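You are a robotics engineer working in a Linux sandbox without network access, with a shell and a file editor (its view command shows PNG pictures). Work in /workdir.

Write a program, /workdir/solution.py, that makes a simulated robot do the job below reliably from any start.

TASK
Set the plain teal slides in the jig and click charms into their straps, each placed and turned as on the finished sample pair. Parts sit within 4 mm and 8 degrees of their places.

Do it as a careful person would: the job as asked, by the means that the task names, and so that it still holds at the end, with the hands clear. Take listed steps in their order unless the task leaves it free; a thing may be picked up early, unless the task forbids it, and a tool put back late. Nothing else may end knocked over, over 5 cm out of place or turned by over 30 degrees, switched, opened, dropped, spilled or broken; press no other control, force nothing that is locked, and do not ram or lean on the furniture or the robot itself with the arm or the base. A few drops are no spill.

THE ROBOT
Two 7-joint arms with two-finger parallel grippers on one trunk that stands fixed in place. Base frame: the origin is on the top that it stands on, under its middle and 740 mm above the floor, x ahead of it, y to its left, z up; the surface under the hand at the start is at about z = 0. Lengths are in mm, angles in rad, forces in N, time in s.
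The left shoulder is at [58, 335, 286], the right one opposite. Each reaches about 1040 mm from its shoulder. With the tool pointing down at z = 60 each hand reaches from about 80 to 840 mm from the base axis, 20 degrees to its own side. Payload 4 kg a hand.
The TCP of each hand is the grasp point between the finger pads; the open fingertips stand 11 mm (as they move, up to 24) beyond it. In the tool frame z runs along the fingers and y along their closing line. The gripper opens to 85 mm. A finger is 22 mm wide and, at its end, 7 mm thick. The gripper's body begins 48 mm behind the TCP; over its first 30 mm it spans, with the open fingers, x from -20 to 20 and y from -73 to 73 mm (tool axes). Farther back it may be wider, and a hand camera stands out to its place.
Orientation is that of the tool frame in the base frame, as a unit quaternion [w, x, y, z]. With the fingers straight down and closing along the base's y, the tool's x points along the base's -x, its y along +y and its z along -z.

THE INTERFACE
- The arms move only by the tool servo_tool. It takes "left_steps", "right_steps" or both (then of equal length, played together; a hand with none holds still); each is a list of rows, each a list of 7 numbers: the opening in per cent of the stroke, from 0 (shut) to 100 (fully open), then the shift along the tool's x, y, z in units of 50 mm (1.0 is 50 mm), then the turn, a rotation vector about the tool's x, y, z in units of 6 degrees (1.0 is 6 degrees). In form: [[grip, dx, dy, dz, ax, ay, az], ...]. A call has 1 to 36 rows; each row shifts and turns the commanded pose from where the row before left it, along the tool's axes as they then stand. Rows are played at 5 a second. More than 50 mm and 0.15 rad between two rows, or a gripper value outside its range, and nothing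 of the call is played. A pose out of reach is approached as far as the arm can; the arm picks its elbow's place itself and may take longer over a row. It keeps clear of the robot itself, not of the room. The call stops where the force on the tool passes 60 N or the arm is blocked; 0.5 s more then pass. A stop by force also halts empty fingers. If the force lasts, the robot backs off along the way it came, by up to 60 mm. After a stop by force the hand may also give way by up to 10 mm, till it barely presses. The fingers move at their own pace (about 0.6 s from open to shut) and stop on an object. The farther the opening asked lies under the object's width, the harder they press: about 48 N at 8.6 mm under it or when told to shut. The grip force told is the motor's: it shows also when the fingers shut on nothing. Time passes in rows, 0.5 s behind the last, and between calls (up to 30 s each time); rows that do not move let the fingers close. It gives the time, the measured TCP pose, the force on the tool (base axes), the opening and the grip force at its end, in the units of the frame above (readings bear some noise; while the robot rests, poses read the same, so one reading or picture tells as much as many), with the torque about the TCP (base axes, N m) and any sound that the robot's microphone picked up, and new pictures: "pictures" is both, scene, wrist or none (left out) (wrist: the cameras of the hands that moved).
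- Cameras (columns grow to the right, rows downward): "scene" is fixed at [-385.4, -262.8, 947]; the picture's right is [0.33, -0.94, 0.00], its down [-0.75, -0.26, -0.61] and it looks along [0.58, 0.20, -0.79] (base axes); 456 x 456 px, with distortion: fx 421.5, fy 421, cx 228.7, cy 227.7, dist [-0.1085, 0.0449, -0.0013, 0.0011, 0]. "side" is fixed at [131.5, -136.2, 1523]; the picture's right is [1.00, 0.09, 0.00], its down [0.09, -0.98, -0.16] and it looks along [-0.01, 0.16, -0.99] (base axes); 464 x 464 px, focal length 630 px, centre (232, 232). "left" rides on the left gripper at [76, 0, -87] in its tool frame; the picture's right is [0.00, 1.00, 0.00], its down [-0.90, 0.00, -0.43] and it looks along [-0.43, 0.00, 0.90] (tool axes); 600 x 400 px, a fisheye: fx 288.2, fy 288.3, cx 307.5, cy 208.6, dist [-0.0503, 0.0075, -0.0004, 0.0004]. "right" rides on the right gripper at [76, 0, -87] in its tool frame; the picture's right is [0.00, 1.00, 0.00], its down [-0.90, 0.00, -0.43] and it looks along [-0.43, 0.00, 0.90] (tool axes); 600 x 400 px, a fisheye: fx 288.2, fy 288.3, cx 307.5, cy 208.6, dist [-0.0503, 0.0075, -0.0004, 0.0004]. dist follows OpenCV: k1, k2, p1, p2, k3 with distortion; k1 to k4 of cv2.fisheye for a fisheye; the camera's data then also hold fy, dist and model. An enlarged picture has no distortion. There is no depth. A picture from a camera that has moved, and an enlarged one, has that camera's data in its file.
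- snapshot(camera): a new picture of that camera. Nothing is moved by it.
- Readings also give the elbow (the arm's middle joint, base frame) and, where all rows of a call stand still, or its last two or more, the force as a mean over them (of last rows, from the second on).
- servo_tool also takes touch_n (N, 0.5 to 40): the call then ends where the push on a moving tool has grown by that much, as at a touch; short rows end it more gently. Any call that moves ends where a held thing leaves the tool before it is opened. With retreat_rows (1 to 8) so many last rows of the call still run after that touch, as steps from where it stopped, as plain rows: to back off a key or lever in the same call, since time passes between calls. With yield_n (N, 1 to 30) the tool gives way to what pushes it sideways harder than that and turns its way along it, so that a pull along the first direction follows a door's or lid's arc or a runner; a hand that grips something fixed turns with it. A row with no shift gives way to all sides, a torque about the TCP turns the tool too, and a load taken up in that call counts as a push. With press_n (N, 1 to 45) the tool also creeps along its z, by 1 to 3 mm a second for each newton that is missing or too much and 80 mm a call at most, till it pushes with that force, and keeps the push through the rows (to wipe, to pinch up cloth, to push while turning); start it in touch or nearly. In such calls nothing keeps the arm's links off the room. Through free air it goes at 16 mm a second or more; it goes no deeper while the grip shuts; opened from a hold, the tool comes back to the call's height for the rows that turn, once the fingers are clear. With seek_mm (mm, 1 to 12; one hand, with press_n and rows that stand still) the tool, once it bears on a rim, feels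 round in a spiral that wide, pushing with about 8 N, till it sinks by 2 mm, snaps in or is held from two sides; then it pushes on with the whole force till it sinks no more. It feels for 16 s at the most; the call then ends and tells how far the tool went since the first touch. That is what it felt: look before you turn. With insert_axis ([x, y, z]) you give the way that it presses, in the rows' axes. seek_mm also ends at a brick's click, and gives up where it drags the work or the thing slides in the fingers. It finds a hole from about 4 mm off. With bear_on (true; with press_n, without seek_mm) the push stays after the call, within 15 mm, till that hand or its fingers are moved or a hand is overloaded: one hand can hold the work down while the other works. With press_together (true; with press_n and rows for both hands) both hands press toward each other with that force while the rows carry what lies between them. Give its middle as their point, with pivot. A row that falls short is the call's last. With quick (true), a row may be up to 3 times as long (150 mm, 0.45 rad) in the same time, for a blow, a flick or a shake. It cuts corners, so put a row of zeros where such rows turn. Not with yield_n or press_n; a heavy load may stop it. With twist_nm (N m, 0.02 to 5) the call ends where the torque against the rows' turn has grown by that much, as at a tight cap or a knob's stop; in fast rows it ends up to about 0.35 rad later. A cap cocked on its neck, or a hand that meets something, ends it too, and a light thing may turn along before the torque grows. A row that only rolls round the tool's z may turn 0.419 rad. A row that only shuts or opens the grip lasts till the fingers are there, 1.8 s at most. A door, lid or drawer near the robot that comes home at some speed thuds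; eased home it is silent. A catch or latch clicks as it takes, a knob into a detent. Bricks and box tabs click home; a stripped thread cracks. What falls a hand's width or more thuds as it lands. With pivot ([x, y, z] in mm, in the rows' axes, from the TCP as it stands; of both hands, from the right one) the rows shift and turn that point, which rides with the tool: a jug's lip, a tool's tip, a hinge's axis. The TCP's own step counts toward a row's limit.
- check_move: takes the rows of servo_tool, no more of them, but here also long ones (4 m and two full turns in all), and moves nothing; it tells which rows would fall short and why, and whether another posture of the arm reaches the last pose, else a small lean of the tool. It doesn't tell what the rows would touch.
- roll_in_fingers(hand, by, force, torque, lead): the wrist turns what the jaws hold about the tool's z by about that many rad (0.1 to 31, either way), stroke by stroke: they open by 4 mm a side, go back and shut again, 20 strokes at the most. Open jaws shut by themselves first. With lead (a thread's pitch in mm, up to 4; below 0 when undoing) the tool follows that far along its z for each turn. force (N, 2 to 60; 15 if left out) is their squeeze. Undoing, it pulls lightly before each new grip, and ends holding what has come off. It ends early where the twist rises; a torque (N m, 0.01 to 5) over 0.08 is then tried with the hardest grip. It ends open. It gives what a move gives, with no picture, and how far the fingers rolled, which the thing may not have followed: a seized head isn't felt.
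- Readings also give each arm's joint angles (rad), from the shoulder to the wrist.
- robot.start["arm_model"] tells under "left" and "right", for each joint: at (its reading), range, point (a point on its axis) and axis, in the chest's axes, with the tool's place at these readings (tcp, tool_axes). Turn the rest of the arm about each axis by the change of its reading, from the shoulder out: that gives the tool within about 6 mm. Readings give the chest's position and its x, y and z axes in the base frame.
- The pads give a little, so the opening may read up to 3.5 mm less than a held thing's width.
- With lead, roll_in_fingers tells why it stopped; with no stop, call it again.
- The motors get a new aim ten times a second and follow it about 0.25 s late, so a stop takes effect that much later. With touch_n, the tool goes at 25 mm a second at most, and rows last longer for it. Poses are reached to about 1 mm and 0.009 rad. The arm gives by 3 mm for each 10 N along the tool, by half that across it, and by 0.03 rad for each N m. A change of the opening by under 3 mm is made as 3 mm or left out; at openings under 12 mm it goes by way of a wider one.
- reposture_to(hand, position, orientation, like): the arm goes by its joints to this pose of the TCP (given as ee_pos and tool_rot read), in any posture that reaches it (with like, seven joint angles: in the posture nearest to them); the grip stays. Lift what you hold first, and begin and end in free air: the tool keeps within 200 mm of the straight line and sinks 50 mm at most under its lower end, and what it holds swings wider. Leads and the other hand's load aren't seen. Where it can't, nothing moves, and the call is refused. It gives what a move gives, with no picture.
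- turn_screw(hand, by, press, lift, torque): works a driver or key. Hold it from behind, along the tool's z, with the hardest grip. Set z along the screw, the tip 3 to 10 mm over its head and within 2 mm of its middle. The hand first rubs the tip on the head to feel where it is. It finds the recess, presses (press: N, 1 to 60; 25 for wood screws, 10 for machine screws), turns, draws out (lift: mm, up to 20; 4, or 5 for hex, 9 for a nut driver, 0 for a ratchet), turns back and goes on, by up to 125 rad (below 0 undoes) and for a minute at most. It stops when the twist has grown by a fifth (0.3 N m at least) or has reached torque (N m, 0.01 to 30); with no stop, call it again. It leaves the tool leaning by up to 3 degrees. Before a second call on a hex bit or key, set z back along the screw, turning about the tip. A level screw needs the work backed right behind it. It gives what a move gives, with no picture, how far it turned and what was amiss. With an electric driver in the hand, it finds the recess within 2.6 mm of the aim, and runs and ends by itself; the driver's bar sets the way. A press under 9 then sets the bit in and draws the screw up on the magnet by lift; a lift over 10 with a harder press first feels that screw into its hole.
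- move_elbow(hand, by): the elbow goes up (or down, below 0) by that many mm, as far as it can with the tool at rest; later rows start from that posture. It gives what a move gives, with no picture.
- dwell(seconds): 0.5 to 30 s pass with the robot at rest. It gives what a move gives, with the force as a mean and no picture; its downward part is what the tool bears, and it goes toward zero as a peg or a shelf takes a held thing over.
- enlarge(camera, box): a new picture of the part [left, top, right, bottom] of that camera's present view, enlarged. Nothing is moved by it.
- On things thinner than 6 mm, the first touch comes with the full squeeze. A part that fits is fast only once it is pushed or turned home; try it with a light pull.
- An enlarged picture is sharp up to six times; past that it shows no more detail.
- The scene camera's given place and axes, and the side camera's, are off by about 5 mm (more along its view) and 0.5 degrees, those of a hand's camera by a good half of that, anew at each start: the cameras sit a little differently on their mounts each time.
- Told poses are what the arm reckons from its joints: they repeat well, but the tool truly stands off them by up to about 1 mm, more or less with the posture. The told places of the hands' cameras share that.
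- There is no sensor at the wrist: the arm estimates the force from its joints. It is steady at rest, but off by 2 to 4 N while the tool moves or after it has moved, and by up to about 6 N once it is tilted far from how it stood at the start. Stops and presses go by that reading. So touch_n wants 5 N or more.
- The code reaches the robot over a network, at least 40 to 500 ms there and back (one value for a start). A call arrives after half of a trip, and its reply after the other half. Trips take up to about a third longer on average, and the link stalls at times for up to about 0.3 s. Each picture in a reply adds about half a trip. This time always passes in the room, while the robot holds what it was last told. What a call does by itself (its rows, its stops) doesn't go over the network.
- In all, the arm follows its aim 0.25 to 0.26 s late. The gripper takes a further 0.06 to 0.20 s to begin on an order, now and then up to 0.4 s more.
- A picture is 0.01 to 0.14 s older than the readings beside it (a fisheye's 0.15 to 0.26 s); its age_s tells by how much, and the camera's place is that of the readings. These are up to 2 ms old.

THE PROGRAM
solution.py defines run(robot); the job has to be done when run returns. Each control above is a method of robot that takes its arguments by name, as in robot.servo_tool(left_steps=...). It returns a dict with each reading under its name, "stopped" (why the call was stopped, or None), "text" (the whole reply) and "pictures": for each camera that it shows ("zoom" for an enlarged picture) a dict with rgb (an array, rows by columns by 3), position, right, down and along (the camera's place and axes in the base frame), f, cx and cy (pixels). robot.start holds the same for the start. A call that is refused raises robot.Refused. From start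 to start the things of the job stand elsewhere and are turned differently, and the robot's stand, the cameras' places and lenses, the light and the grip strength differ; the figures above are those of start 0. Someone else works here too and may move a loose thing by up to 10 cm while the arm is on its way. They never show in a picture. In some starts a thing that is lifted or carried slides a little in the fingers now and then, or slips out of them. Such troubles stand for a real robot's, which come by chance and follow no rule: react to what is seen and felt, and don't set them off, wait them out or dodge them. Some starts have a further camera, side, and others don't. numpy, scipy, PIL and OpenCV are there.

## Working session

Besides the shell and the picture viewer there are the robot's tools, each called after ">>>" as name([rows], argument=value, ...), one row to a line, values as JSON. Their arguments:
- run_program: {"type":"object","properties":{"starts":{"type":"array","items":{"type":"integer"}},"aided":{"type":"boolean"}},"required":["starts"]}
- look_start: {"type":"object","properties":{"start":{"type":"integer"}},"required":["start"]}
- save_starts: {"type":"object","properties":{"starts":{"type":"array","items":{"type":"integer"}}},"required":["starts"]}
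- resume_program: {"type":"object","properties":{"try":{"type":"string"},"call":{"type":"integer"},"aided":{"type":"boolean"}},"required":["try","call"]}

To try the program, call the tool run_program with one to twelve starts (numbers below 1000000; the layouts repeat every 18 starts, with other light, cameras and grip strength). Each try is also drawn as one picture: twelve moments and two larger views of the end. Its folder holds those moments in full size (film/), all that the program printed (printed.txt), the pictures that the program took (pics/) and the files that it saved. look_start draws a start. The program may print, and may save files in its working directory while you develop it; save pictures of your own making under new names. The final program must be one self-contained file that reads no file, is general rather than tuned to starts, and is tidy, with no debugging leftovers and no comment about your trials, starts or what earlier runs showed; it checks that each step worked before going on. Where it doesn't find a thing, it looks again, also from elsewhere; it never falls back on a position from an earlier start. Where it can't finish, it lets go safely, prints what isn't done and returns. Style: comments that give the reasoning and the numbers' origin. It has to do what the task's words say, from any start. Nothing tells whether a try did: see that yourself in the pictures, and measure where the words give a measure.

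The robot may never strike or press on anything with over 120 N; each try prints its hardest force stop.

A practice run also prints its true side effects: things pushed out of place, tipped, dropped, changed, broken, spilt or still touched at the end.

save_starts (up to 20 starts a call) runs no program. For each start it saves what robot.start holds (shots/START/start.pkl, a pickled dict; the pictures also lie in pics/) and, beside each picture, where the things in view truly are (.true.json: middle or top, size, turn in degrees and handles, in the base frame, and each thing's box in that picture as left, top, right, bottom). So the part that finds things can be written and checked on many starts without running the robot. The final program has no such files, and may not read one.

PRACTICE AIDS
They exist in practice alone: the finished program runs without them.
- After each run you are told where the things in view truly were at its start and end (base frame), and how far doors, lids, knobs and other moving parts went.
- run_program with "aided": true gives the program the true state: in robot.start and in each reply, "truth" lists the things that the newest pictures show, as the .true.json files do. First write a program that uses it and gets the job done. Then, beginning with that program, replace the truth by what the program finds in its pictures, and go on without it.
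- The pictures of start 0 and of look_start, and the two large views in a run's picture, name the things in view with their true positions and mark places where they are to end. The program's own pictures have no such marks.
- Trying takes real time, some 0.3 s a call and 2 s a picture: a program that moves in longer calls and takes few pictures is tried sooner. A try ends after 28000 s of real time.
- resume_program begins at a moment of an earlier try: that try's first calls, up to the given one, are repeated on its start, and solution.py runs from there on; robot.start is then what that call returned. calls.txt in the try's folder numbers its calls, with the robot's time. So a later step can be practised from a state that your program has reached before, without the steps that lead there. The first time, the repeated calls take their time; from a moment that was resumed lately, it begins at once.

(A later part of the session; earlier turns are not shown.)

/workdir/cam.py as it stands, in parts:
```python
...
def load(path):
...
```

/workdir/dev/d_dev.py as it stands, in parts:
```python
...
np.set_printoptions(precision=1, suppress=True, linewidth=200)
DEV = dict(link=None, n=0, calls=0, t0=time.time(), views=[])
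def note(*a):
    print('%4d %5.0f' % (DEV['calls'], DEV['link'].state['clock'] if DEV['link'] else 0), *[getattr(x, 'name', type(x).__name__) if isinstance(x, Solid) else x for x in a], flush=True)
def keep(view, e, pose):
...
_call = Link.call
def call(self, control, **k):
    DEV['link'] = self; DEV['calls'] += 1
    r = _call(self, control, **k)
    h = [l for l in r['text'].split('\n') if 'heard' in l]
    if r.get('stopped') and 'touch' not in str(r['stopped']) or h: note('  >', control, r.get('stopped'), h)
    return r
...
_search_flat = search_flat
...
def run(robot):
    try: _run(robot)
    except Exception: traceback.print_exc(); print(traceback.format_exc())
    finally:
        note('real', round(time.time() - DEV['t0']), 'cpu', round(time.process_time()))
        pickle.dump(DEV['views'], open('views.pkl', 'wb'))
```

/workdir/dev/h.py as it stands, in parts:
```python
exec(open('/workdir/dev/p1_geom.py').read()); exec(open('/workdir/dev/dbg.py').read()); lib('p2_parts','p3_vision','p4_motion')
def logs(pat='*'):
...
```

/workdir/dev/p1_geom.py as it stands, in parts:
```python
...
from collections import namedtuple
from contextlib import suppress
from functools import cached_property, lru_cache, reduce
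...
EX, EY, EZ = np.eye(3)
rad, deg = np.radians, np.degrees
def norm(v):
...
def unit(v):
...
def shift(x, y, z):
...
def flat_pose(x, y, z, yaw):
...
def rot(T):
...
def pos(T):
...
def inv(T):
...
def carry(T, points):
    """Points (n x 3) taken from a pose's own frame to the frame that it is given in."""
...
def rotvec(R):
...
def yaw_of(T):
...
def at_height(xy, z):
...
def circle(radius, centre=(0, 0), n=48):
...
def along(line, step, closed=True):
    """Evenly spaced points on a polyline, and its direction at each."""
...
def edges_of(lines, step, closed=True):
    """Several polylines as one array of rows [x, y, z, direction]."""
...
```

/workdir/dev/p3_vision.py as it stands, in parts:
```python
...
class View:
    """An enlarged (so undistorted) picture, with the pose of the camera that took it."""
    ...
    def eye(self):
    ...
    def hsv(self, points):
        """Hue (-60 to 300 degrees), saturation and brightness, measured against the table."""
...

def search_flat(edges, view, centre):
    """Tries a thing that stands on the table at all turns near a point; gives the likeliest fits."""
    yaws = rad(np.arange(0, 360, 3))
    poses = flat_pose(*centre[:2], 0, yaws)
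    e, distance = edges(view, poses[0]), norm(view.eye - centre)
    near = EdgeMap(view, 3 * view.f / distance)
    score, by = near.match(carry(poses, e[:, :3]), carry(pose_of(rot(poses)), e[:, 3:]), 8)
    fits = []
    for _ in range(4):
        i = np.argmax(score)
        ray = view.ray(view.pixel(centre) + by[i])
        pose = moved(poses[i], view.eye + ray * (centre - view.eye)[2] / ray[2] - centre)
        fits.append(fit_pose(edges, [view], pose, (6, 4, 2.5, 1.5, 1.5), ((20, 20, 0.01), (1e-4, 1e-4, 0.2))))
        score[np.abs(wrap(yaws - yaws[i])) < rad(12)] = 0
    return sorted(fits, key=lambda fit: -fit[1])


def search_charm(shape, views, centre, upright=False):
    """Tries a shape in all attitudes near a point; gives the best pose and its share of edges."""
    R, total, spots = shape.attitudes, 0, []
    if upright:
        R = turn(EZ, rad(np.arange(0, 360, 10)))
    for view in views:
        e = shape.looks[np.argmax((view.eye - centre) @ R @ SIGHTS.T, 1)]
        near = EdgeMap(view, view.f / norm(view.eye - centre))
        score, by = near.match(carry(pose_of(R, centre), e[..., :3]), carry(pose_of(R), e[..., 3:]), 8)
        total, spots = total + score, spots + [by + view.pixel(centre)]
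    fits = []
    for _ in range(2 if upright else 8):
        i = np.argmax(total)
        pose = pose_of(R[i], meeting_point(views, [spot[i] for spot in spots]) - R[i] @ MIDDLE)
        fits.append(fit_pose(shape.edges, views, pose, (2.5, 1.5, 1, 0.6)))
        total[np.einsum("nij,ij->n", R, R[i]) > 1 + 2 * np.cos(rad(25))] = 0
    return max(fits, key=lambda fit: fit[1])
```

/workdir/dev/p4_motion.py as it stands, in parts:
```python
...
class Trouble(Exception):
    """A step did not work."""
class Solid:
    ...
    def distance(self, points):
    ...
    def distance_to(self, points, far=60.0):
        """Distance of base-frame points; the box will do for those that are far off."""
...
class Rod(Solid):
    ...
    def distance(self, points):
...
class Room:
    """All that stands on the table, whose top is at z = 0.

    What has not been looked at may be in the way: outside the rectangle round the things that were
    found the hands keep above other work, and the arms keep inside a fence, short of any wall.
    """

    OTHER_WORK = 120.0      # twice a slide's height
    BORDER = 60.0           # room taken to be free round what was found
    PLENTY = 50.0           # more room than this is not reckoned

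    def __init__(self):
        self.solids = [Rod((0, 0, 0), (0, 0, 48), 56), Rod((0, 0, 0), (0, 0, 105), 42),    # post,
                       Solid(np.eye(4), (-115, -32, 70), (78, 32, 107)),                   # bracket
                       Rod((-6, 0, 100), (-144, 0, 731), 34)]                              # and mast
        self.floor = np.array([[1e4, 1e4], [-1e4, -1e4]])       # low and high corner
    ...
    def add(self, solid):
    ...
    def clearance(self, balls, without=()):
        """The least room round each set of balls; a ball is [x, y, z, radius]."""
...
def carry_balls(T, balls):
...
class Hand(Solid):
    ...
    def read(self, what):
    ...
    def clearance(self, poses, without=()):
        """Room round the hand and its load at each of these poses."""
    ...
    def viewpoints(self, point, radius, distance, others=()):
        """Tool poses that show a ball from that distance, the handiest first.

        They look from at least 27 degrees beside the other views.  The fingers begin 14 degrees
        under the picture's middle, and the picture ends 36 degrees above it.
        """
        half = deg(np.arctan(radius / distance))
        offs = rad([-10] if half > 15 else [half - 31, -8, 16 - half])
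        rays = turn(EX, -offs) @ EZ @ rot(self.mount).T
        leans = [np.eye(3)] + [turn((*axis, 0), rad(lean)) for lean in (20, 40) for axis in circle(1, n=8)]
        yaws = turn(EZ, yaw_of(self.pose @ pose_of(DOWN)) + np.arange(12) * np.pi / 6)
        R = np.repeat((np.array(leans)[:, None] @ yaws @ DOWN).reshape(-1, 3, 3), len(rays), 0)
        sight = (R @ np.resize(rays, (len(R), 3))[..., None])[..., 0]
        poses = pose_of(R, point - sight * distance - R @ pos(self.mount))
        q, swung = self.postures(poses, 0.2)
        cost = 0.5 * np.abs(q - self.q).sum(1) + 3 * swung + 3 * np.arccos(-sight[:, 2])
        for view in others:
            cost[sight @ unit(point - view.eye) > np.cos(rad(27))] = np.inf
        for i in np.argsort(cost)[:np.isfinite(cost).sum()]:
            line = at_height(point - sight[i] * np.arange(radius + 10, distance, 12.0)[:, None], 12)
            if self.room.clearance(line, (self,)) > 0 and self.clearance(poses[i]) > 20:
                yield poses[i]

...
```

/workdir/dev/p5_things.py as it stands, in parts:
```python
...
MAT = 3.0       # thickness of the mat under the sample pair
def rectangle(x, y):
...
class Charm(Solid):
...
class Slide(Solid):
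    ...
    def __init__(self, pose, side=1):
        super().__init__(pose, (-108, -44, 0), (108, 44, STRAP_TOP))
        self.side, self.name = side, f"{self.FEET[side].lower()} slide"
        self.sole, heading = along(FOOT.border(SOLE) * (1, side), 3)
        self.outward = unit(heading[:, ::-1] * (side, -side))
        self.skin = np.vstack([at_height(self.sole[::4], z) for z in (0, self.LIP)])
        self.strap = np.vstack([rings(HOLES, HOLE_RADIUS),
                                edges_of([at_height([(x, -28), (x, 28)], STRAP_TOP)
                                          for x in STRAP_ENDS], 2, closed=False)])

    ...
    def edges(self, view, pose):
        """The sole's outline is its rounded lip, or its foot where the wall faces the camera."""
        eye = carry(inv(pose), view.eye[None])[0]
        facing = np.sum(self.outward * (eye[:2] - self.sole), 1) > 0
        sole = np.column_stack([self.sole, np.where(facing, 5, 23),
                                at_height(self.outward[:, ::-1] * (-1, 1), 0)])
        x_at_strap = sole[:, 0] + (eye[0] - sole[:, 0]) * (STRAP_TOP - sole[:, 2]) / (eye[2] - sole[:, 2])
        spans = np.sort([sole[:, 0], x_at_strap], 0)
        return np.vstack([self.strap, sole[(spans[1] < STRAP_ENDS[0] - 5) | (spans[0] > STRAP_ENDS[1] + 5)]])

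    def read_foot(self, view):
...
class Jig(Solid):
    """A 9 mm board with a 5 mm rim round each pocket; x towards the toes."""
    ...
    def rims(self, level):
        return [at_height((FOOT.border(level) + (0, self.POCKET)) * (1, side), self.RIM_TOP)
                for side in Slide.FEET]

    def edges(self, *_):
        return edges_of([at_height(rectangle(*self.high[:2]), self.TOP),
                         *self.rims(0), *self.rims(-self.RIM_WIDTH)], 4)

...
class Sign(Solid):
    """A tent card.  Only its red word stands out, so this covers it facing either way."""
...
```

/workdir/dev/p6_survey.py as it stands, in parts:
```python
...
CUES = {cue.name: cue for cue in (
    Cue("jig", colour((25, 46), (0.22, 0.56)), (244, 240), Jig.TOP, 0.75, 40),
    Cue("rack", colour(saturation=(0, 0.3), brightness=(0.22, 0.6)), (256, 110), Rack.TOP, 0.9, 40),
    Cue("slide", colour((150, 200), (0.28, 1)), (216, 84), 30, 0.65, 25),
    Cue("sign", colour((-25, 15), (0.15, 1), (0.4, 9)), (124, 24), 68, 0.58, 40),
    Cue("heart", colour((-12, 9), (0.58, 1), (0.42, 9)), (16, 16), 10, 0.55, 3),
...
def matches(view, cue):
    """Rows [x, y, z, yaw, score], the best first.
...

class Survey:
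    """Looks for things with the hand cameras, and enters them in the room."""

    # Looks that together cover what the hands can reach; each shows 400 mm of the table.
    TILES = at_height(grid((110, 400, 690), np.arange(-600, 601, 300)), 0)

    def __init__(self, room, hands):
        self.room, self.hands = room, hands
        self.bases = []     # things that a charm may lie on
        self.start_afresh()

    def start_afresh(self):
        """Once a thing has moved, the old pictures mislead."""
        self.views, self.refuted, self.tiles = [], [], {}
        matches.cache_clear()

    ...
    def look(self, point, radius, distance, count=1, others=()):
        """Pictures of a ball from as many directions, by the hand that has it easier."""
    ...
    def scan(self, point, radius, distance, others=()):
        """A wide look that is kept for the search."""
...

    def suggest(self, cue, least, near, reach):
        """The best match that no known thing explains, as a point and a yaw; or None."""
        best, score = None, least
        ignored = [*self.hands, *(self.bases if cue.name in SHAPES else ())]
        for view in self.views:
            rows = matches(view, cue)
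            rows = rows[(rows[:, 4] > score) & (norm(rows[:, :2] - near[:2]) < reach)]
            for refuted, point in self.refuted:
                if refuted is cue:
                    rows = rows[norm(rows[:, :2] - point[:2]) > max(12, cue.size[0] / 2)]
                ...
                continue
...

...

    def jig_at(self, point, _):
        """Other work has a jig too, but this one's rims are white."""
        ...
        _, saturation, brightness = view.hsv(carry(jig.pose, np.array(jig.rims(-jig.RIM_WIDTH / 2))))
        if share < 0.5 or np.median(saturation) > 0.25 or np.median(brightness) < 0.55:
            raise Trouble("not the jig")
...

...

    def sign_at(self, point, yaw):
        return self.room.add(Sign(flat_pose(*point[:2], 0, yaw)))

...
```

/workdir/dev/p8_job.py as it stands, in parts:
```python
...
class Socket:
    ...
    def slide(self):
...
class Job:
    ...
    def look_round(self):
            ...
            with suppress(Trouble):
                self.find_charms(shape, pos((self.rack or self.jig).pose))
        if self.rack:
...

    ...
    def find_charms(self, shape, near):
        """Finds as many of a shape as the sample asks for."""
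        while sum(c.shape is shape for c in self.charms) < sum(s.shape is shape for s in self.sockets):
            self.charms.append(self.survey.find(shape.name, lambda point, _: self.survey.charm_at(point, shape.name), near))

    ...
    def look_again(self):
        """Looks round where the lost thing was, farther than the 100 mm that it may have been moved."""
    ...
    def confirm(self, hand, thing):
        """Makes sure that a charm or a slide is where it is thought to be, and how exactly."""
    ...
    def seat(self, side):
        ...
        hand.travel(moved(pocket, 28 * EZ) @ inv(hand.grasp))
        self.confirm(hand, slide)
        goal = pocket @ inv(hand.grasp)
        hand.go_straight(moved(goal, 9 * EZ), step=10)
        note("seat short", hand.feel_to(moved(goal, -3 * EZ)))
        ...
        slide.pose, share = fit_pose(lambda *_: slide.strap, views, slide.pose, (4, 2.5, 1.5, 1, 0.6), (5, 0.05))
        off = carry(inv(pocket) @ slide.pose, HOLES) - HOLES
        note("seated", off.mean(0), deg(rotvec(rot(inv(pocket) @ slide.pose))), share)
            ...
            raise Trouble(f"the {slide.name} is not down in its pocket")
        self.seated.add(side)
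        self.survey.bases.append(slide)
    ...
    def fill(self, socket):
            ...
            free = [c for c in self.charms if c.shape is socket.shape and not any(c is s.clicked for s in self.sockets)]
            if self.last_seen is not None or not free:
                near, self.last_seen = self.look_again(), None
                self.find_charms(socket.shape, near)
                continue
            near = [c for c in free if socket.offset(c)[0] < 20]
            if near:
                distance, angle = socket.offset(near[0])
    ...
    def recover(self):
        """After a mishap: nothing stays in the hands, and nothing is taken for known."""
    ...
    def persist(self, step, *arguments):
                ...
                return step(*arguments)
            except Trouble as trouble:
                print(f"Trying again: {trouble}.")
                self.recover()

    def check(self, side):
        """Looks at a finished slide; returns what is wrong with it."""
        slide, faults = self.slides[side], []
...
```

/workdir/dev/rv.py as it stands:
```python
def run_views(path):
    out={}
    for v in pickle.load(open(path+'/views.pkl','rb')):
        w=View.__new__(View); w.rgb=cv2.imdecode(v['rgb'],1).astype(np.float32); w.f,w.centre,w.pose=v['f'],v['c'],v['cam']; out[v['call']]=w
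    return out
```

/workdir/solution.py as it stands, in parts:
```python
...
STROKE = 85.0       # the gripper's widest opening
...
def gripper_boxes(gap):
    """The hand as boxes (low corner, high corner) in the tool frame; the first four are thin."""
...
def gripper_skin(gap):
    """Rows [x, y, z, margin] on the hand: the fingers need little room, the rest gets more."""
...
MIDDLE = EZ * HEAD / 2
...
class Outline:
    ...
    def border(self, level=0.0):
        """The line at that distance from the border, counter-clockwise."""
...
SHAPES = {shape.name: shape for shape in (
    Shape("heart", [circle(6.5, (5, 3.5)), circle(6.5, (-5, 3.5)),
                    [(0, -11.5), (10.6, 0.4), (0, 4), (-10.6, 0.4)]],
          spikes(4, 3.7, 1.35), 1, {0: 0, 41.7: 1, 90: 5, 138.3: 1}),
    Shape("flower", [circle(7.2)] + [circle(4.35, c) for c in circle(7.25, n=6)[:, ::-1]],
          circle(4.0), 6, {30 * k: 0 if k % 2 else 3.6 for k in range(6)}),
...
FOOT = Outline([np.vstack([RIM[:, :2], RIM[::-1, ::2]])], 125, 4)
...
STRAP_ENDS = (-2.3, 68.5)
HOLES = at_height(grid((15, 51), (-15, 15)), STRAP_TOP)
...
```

```bash
cd /workdir && python - <<'E'
s=open('dev/p3_vision.py').read()
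s=s.replace('"""Tries a shape in all attitudes near a point; gives the best pose and its share of edges."""','"""Tries a shape in all attitudes within 8 mm of a point; gives the likeliest fits."""')
s=s.replace("""1 + 2 * np.cos(rad(25))] = 0
    return max(fits, key=lambda fit: fit[1])""","""1 + 2 * np.cos(rad(25))] = 0
    return fits""")
s=s.replace('''def search_flat(edges, view, centre):
    """Tries a thing that stands on the table at all turns near a point; gives the likeliest fits."""
    yaws = rad(np.arange(0, 360, 3))
    poses = flat_pose(*centre[:2], 0, yaws)''','''def search_flat(edges, view, centre, z):
    """Tries a thing that stands level at height z at all turns near a point; the best fit first."""
    yaws = rad(np.arange(0, 360, 3))
    poses = flat_pose(*centre[:2], z, yaws)''')
open('dev/p3_vision.py','w').write(s)

s=open('dev/p5_things.py').read()
s=s.replace('''        return [at_height((FOOT.border(level) + (0, self.POCKET)) * (1, side), self.RIM_TOP)
                for side in Slide.FEET]''','''        return [at_height((FOOT.border(level) + (0, self.POCKET)) * (1, side), self.RIM_TOP - 1)
                for side in Slide.FEET]''')
s=s.replace('''        return edges_of([at_height(rectangle(*self.high[:2]), self.TOP),
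                         *self.rims(0), *self.rims(-self.RIM_WIDTH)], 4)''','''        """The edges are bevelled, so they show a little inside the bulk."""
        return edges_of([at_height(rectangle(121.3, 119.3), self.TOP), *self.rims(-0.7), *self.rims(-7.3)], 4)''')
s=s.replace('''        self.sole, heading = along(''','''        self.squash = 1.0       # a grip shortens it by this factor, about the strap's middle
        self.sole, heading = along(''')
s=s.replace('''        return np.vstack([self.strap, sole[(spans[1] < STRAP_ENDS[0] - 5) | (spans[0] > STRAP_ENDS[1] + 5)]])
''','''        e = np.vstack([self.strap, sole[(spans[1] < STRAP_ENDS[0] - 5) | (spans[0] > STRAP_ENDS[1] + 5)]])
        e[:, 0] += (1 - self.squash) * (np.mean(STRAP_ENDS) - e[:, 0])
        return e
''')
open('dev/p5_things.py','w').write(s)

s=open('dev/p4_motion.py').read()
s=s.replace("OTHER_WORK = 120.0      # twice a slide's height","OTHER_WORK = 100.0      # a little over the sign, the tallest thing of this job")
s=s.replace('''        cost = 0.5 * np.abs(q - self.q).sum(1) + 3 * swung + 3 * np.arccos(-sight[:, 2])
''','''        cost = 0.5 * np.abs(q - self.q).sum(1) + 3 * swung + 3 * np.arccos(-sight[:, 2])
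        cost[carry(poses, gripper_boxes(STROKE)[:, 1])[..., 2].min(1) < Room.OTHER_WORK] = np.inf
''')
s=s.replace('''            if self.room.clearance(line, (self,)) > 0 and self.clearance(poses[i]) > 20:
''','''            skin = carry_balls(poses[i], gripper_skin(STROKE))
            if (self.room.distance(line, (self,)).min() > 12 and self.clearance(poses[i]) > 13
                    and skin[:, 2].min() > Room.OTHER_WORK):
''')
s=s.replace("line = at_height(point - sight[i] * np.arange(radius + 10, distance, 12.0)[:, None], 12)","line = point - sight[i] * np.arange(radius + 20, distance, 12.0)[:, None]")
s=s.replace('''        They look from at least 27 degrees beside the other views.  The fingers''','''        They look from at least 27 degrees beside the other views, and keep the hand above whatever
        has not been found yet.  The fingers''')
open('dev/p4_motion.py','w').write(s)

s=open('dev/p6_survey.py').read()
a=s.index('    def suggest('); b=s.index('    def jig_at')
s=s[:a]+'''    def unexplained(self, view, cue, rows):
        """The matches that no known thing accounts for, and their lines of sight from the top down."""
        sight = (view.eye - rows[:, :3]) / (view.eye[2] - cue.z)
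        rays = rows[:, None, :3] + sight[:, None] * (np.arange(100, 9, -5) - cue.z)[:, None]
        bases = self.bases if cue.name in SHAPES else self.bases[:1] if cue.name == "slide" else ()
        free = self.room.distance(rays, (*self.hands, *bases)).min(1) > cue.room if len(rows) else []
        return rows[free], rays[free]

    def suggest(self, cue, least, near, reach):
        """The best match in any view that is still open, as a point and a yaw; or None."""
        best, score = None, least
        for view in self.views:
            rows = matches(view, cue)
            rows = rows[(rows[:, 4] > score) & (norm(rows[:, :2] - near[:2]) < reach)]
            for point in self.refuted.setdefault(cue, []):
                rows = rows[norm(rows[:, :2] - point[:2]) > max(14, cue.size[0] / 2)]
            rows, rays = self.unexplained(view, cue, rows)
            if len(rows):
                point, (yaw, score) = rows[0, :3], rows[0, 3:]
                for base in self.bases if cue.name in SHAPES else ():   # it may lie on one of these
                    if (d := base.distance_to(rays[0])).min() < 1:
                        point = max(point, rays[0, np.argmax(d < 7)], key=lambda p: p[2])
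                best = point, yaw
        return best

    def find(self, name, confirm, near):
        """Looks about until confirm(point, yaw) accepts a suggestion, and returns what that gives.

        It takes the nearest tiles one by one, less choosy with each, and then the first of them
        again from other directions.
        """
        cue, order = CUES[name], np.argsort(norm(self.TILES - near))
        for step, tile in enumerate([*order[:9], *order[:4], None]):
            for _ in range(2 if step < 3 else 1):
                if spot := self.suggest(cue, max(0.35, 0.75 - 0.08 * step), near, 470 + 20 * step):
                    with suppress(Trouble):
                        return confirm(*spot)
                    self.refuted[cue].append(spot[0])
            if step == 8:
                self.refuted[cue] = []
            taken = self.tiles.setdefault(tile, [])
            if tile is not None and len(taken) <= step // 9:
                with suppress(Trouble):
                    taken.append(self.scan(self.TILES[tile], 200, 450, taken))
        raise Missing(f"no {name} is to be seen")

    def closer(self, name, point, others=()):
        """A close look at a large thing, and the best match in it."""
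        cue = CUES[name]
        radius = max(140, norm(np.array(cue.size)) / 2 + 25)
        view = self.scan(point, radius, 2.2 * radius, others)
        rows = matches(view, cue)
        rows, _ = self.unexplained(view, cue, rows[norm(rows[:, :2] - point[:2]) < cue.size[0] / 2])
        if not len(rows):
            raise Trouble(f"no {name} there")
        return view, rows[0]

    def fit_flat(self, name, edges, point):
        """The poses in which a large thing may stand there, on the table or on the jig."""
        view, match = self.closer(name, point)
        on_jig = name == "slide" and self.bases[0].distance_to(match[None, :3] * (1, 1, 0)) < 1
        return view, search_flat(edges, view, match[:3], Jig.TOP if on_jig else 0)

'''+s[b:]
s=s.replace("self.views, self.refuted, self.tiles = [], [], {}","self.views, self.refuted, self.tiles = [], {}, {}")
s=s.replace("self.bases = []     # things that a charm may lie on","self.bases = []     # things that a charm may lie on; the jig comes first")
s=s.replace("class Survey:",'''class Missing(Trouble):
    """A thing was looked for everywhere in vain."""


class Survey:''')
s=s.replace("if share < 0.5 or np.median(saturation)","if share < 0.6 or np.median(saturation)")
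a=s.index('    def sign_at(')
s=s[:a]+'''    def sign_at(self, point, _):
        """The red word has to be on white, and to show at the same place from two directions."""
        view, first = self.closer("sign", point)
        _, second = self.closer("sign", first[:3], [view])
        sign = Sign(flat_pose(*(first[:2] + second[:2]) / 2, 0, first[3]))
        _, saturation, _ = view.hsv(carry(sign.pose, at_height(along(rectangle(72, 20), 4)[0], first[2]))[None])
        note("sign", first, second, np.median(saturation))
        if norm(first[:2] - second[:2]) > 15 or np.median(saturation) > 0.2:
            raise Trouble("not the sign")
        return self.room.add(sign)

    def may_rest(self, shape, pose):
        """Whether a charm could be there: on something, and not in the table or in another charm."""
        skin, others = carry(pose, shape.skin), (*self.hands, *self.bases)
        return (skin[:, 2].min() > -2.5 and min(skin[:, 2].min(), self.room.distance(skin).min()) < 2.5
                and self.room.distance(carry(pose, MIDDLE[None]), others) > 2)

    def charm_at(self, shape, point):
        """Two close views give a charm's pose; colour puts its middle up to 12 mm off."""
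        views, fits = self.look(point, 32, 225, 2), [(None, 0)]
        for centre in point + at_height([(0, 0), *circle(9, n=5)], 0):
            fits += [fit for fit in search_charm(shape, views, centre) if self.may_rest(shape, fit[0])]
            pose, share = max(fits, key=lambda fit: fit[1])
            if share > 0.75:
                break
        note("charm", shape.name, point, round(share, 2), *(() if pose is None else (pos(pose), pose[:3, 2])))
        if share < 0.5:     # chance gives up to 0.4
            raise Trouble(f"no {shape.name} there")
        return self.room.add(Charm(shape, pose))

    def look_at_strap(self, slide):
        return self.look(carry(slide.pose, HOLES).mean(0), 46, 200, 2)

    def read_sample(self, sample):
        """For each hole: the charm's shape, and its pose on the slide."""
        views, charms = self.look_at_strap(sample), []
        for point in carry(sample.pose, HOLES + MIDDLE + MAT * EZ):
            share, charm = max(((share, Charm(shape, pose)) for shape in SHAPES.values()
                                for pose, share in search_charm(shape, views, point, upright=True)),
                               key=lambda fit: fit[0])
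            note("sample", charm, round(share, 2), pos(charm.pose), deg(yaw_of(charm.pose)).round(1))
            if share < 0.5:
                raise Trouble("a charm on the sample can't be made out")
            charms.append(charm)
        # The row of its charms tells the slide's turn better than its outline does.
        places = np.array([pos(self.room.add(charm).pose) for charm in charms])
        (xx, xy), (yx, yy) = (HOLES - HOLES.mean(0)).T[:2] @ places[:, :2]
        yaw = np.arctan2(xy - yx, xx + yy)
        return [(charm.shape, flat_pose(*hole, yaw_of(charm.pose) - yaw)) for charm, hole in zip(charms, HOLES)]
'''
open('dev/p6_survey.py','w').write(s)

s=open('dev/p8_job.py').read()
s=s.replace("lambda point, _: self.survey.charm_at(point, shape.name)","lambda point, _: self.survey.charm_at(shape, point)")
s=s.replace("self.find_charms(shape, pos((self.rack or self.jig).pose))","self.find_charms(shape, middle)")
s=s.replace('''        self.confirm(hand, slide)
        goal = pocket @ inv(hand.grasp)
''','''        slide.squash = hand.gap / np.ptp(STRAP_ENDS)
        self.confirm(hand, slide)
        slide.squash = 1.0
        goal = pocket @ inv(hand.grasp)
''')
a=s.index('        off = carry(inv(pocket) @ slide.pose, HOLES) - HOLES'); b=s.index('        self.seated.add(side)')
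s=s[:a]+'''        strap = carry(slide.pose, HOLES).mean(0)
        note("seated", strap - carry(pocket, HOLES).mean(0), deg(rotvec(rot(inv(pocket) @ slide.pose))), round(share, 2))
        slide.pose = flat_pose(*strap, yaw_of(slide.pose)) @ shift(*-HOLES.mean(0))
        self.subject = None
        # The pocket has 1.7 mm of play all round; on its rim the slide would stand 5 mm too high.
        if share < 0.5 or norm(carry(slide.pose, slide.skin) - carry(pocket, slide.skin)).max() > 3.3:
            raise Trouble(f"the {slide.name} is not down in its pocket")
'''+s[b:]
s=s.replace('''            if self.last_seen is not None or not free:
                near, self.last_seen = self.look_again(), None
                self.find_charms(socket.shape, near)
                continue
''','''            if self.last_seen is not None or not free:
                near, self.last_seen = self.look_again(), None
                with suppress(Missing) if free else nullcontext():
                    self.find_charms(socket.shape, near)
                continue
''')
s=s.replace('''            except Trouble as trouble:
                print(f"Trying again: {trouble}.")
                self.recover()
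''','''            except Trouble as trouble:
                print(f"Setback: {trouble}.")
                self.recover()
                if isinstance(trouble, Missing):
                    return
''')
open('dev/p8_job.py','w').write(s)
s=open('dev/p1_geom.py').read()
s=s.replace("from contextlib import suppress","from contextlib import nullcontext, suppress")
open('dev/p1_geom.py','w').write(s)
s=open('dev/d_dev.py').read()
s=s.replace("def search_flat(edges, view, centre):\n    f = _search_flat(edges, view, centre)","def search_flat(edges, view, centre, z):\n    f = _search_flat(edges, view, centre, z)")
s=s.replace("    r = _call(self, control, **k)\n","    if self.state['clock'] > LIMIT: raise RuntimeError('dev time limit')\n    r = _call(self, control, **k)\n")
s=s.replace("DEV = dict(","LIMIT = 1000\nDEV = dict(")
s=s.replace("for x in a], flush=True)","for x in [round(float(y), 2) if isinstance(y, float) else y for y in a]], flush=True)")
s=s.replace("r.get('stopped') and 'touch' not in str(r['stopped'])","r.get('stopped') and 'as was asked' not in str(r['stopped'])")
s=s.replace("""        pickle.dump(DEV['views']""","""        pickle.dump(DEV['views']""")
open('dev/d_dev.py','w').write(s)
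E
dev/full.sh
cat > /tmp/t7.py <<'E'
exec(open('/workdir/solution.py').read()); exec(open('/workdir/dev/rv.py').read())
W=run_views('/workdir/runs/017_start0')
S=Survey(Room(),[]); seq=iter([[W[c]] for c in (13,16,21,24,27,30,33)])
S.look=lambda *a,**k:next(seq)
a=np.array([330.,0,0]); S.scan(a,1,1); jig=S.find('jig',S.jig_at,a); m=pos(jig.pose)
sl=[S.find('slide',S.slide_at,m) for _ in range(4)]; rack=S.find('rack',S.rack_at,m); print(rack.taken)
print('sign',S.suggest(CUES['sign'],.3,m,500)); S.room.add(Sign(flat_pose(580,-175,0,np.pi/2)))
for s,cs in zip(sl[2:],((36,39),(42,45))):
    S.look=lambda *a,**k:[W[c] for c in W if cs[0]-3<c<=cs[1]]
    print([(sh.name,deg(yaw_of(p)).round(1)) for sh,p in S.read_sample(s)])
for n in SHAPES:
    for i in range(5):
        sp=S.suggest(CUES[n],.3,m,480)
        if not sp: break
        sc=max([r[4] for v in S.views for r in matches(v,CUES[n])[:3000] if norm(r[:2]-sp[0][:2])<.1] or [0]); print(n,sp[0],round(sc,2)); S.refuted[CUES[n]].append(sp[0])
import glob
def V(v): return View(v['pic'],v['pose'])
rng=np.random.default_rng(0); out=[]; note=lambda *a:out.append(a)
for f in sorted(glob.glob('/workdir/data/log_007*.pkl')):
    d=pickle.load(open(f,'rb')); g={}
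    for v in d['views']:
        if 'charm' in v['tag']: g.setdefault((v['tag'].split()[0],tuple(v['p']),v['hand']),[]).append(V(v))
    for (k,p,h),ws in g.items():
        if k not in SHAPES or len(ws)<2: continue
        S=Survey(Room(),[]); S.look=lambda *a,**k:ws[:2]
        try: S.charm_at(SHAPES[k],np.r_[np.array(p[:2])+7*unit(rng.normal(size=2)),10])
        except Trouble: pass
print(sorted((round(float(o[3]),2),o[1]) for o in out)[:12])
E
time python /tmp/t7.py
```

```text
   0     0 flat [309.6  45.8  -0. ] -0.1 [0.96, 0.56, 0.29, 0.26]
   0     0 flat [387.6 457.7  -0. ] -123.6 [0.83, 0.45, 0.36, 0.3]
   0     0 flat [232.7 221.7  -0. ] -9.3 [0.79, 0.43, 0.36, 0.29]
   0     0 flat [576.5  -7.9   0. ] 0.8 [0.48, 0.39, 0.37, 0.34]
   0     0 flat [573.6  97.2  -0. ] -0.2 [0.58, 0.42, 0.39, 0.33]
   0     0 flat [ 314.8 -159.7   -0. ] -0.0 [0.89, 0.89, 0.2, 0.16]
[False False False False False False False  True  True False]
sign (array([ 580., -172.,   68.]), np.float64(1.5707963267948966))
   0     0 sample fish charm 0.94 [588.7 -22.3  62.7] -90.1
   0     0 sample heart charm 0.94 [588.7   7.3  62.7] -90.1
   0     0 sample star charm 0.99 [624.5 -22.3  62.8] -90.0
   0     0 sample flower charm 1.0 [624.6   7.2  62.8] 149.9
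[('fish', np.float64(-90.0)), ('heart', np.float64(-90.0)), ('star', np.float64(-90.0)), ('flower', np.float64(150.0))]
   0     0 sample flower charm 0.98 [588.6  83.5  63.1] 29.9
   0     0 sample fish charm 0.97 [588.7 112.9  62.9] -90.1
   0     0 sample heart charm 0.97 [624.6  83.5  62.9] -90.0
   0     0 sample star charm 0.98 [624.5 113.   62.9] -90.0
[('flower', np.float64(29.9)), ('fish', np.float64(-90.2)), ('heart', np.float64(-90.0)), ('star', np.float64(-90.1))]
heart [ 294. -284.   10.] 1.57
heart [158. -56.  10.] 1.26
heart [680. -54.  10.] 1.05
heart [680. 140.  10.] 0.63
heart [678. 154.  10.] 0.32
flower [350. -88.  12.] 0.8
flower [414.  78.  12.] 0.69
flower [418.    9.6  20. ] 0
flower [456. -96.  12.] 0.68
flower [474. -76.  12.] 0.64
star [ 246. -240.   10.] 1.71
star [  64. -208.   10.] 1.02
star [  76. -216.   10.] 0.33
fish [ 162. -286.   10.] 1.42
fish [188. -90.  10.] 1.37
[(0.34, 'heart'), (0.35, 'fish'), (0.58, 'flower'), (0.62, 'fish'), (0.62, 'flower'), (0.65, 'fish'), (0.65, 'heart'), (0.68, 'heart'), (0.74, 'star'), (0.76, 'flower'), (0.76, 'star'), (0.81, 'fish')]
real	2m33.721s
user	2m41.835s
sys	0m8.315s
```

```bash
cd /workdir && cat dev/full.sh && wc -l dev/p*.py dev/d_dev.py solution.py
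```

```text
#!/bin/bash
/workdir/dev/mk.sh p1_geom.py p2_parts.py p3_vision.py p4_motion.py p5_things.py p6_survey.py p7_plan.py p8_job.py d_dev.py
   126 dev/p1_geom.py
   194 dev/p2_parts.py
   197 dev/p3_vision.py
   494 dev/p4_motion.py
   123 dev/p5_things.py
   247 dev/p6_survey.py
   175 dev/p7_plan.py
   385 dev/p8_job.py
    41 dev/d_dev.py
  1982 solution.py
  3964 total
```

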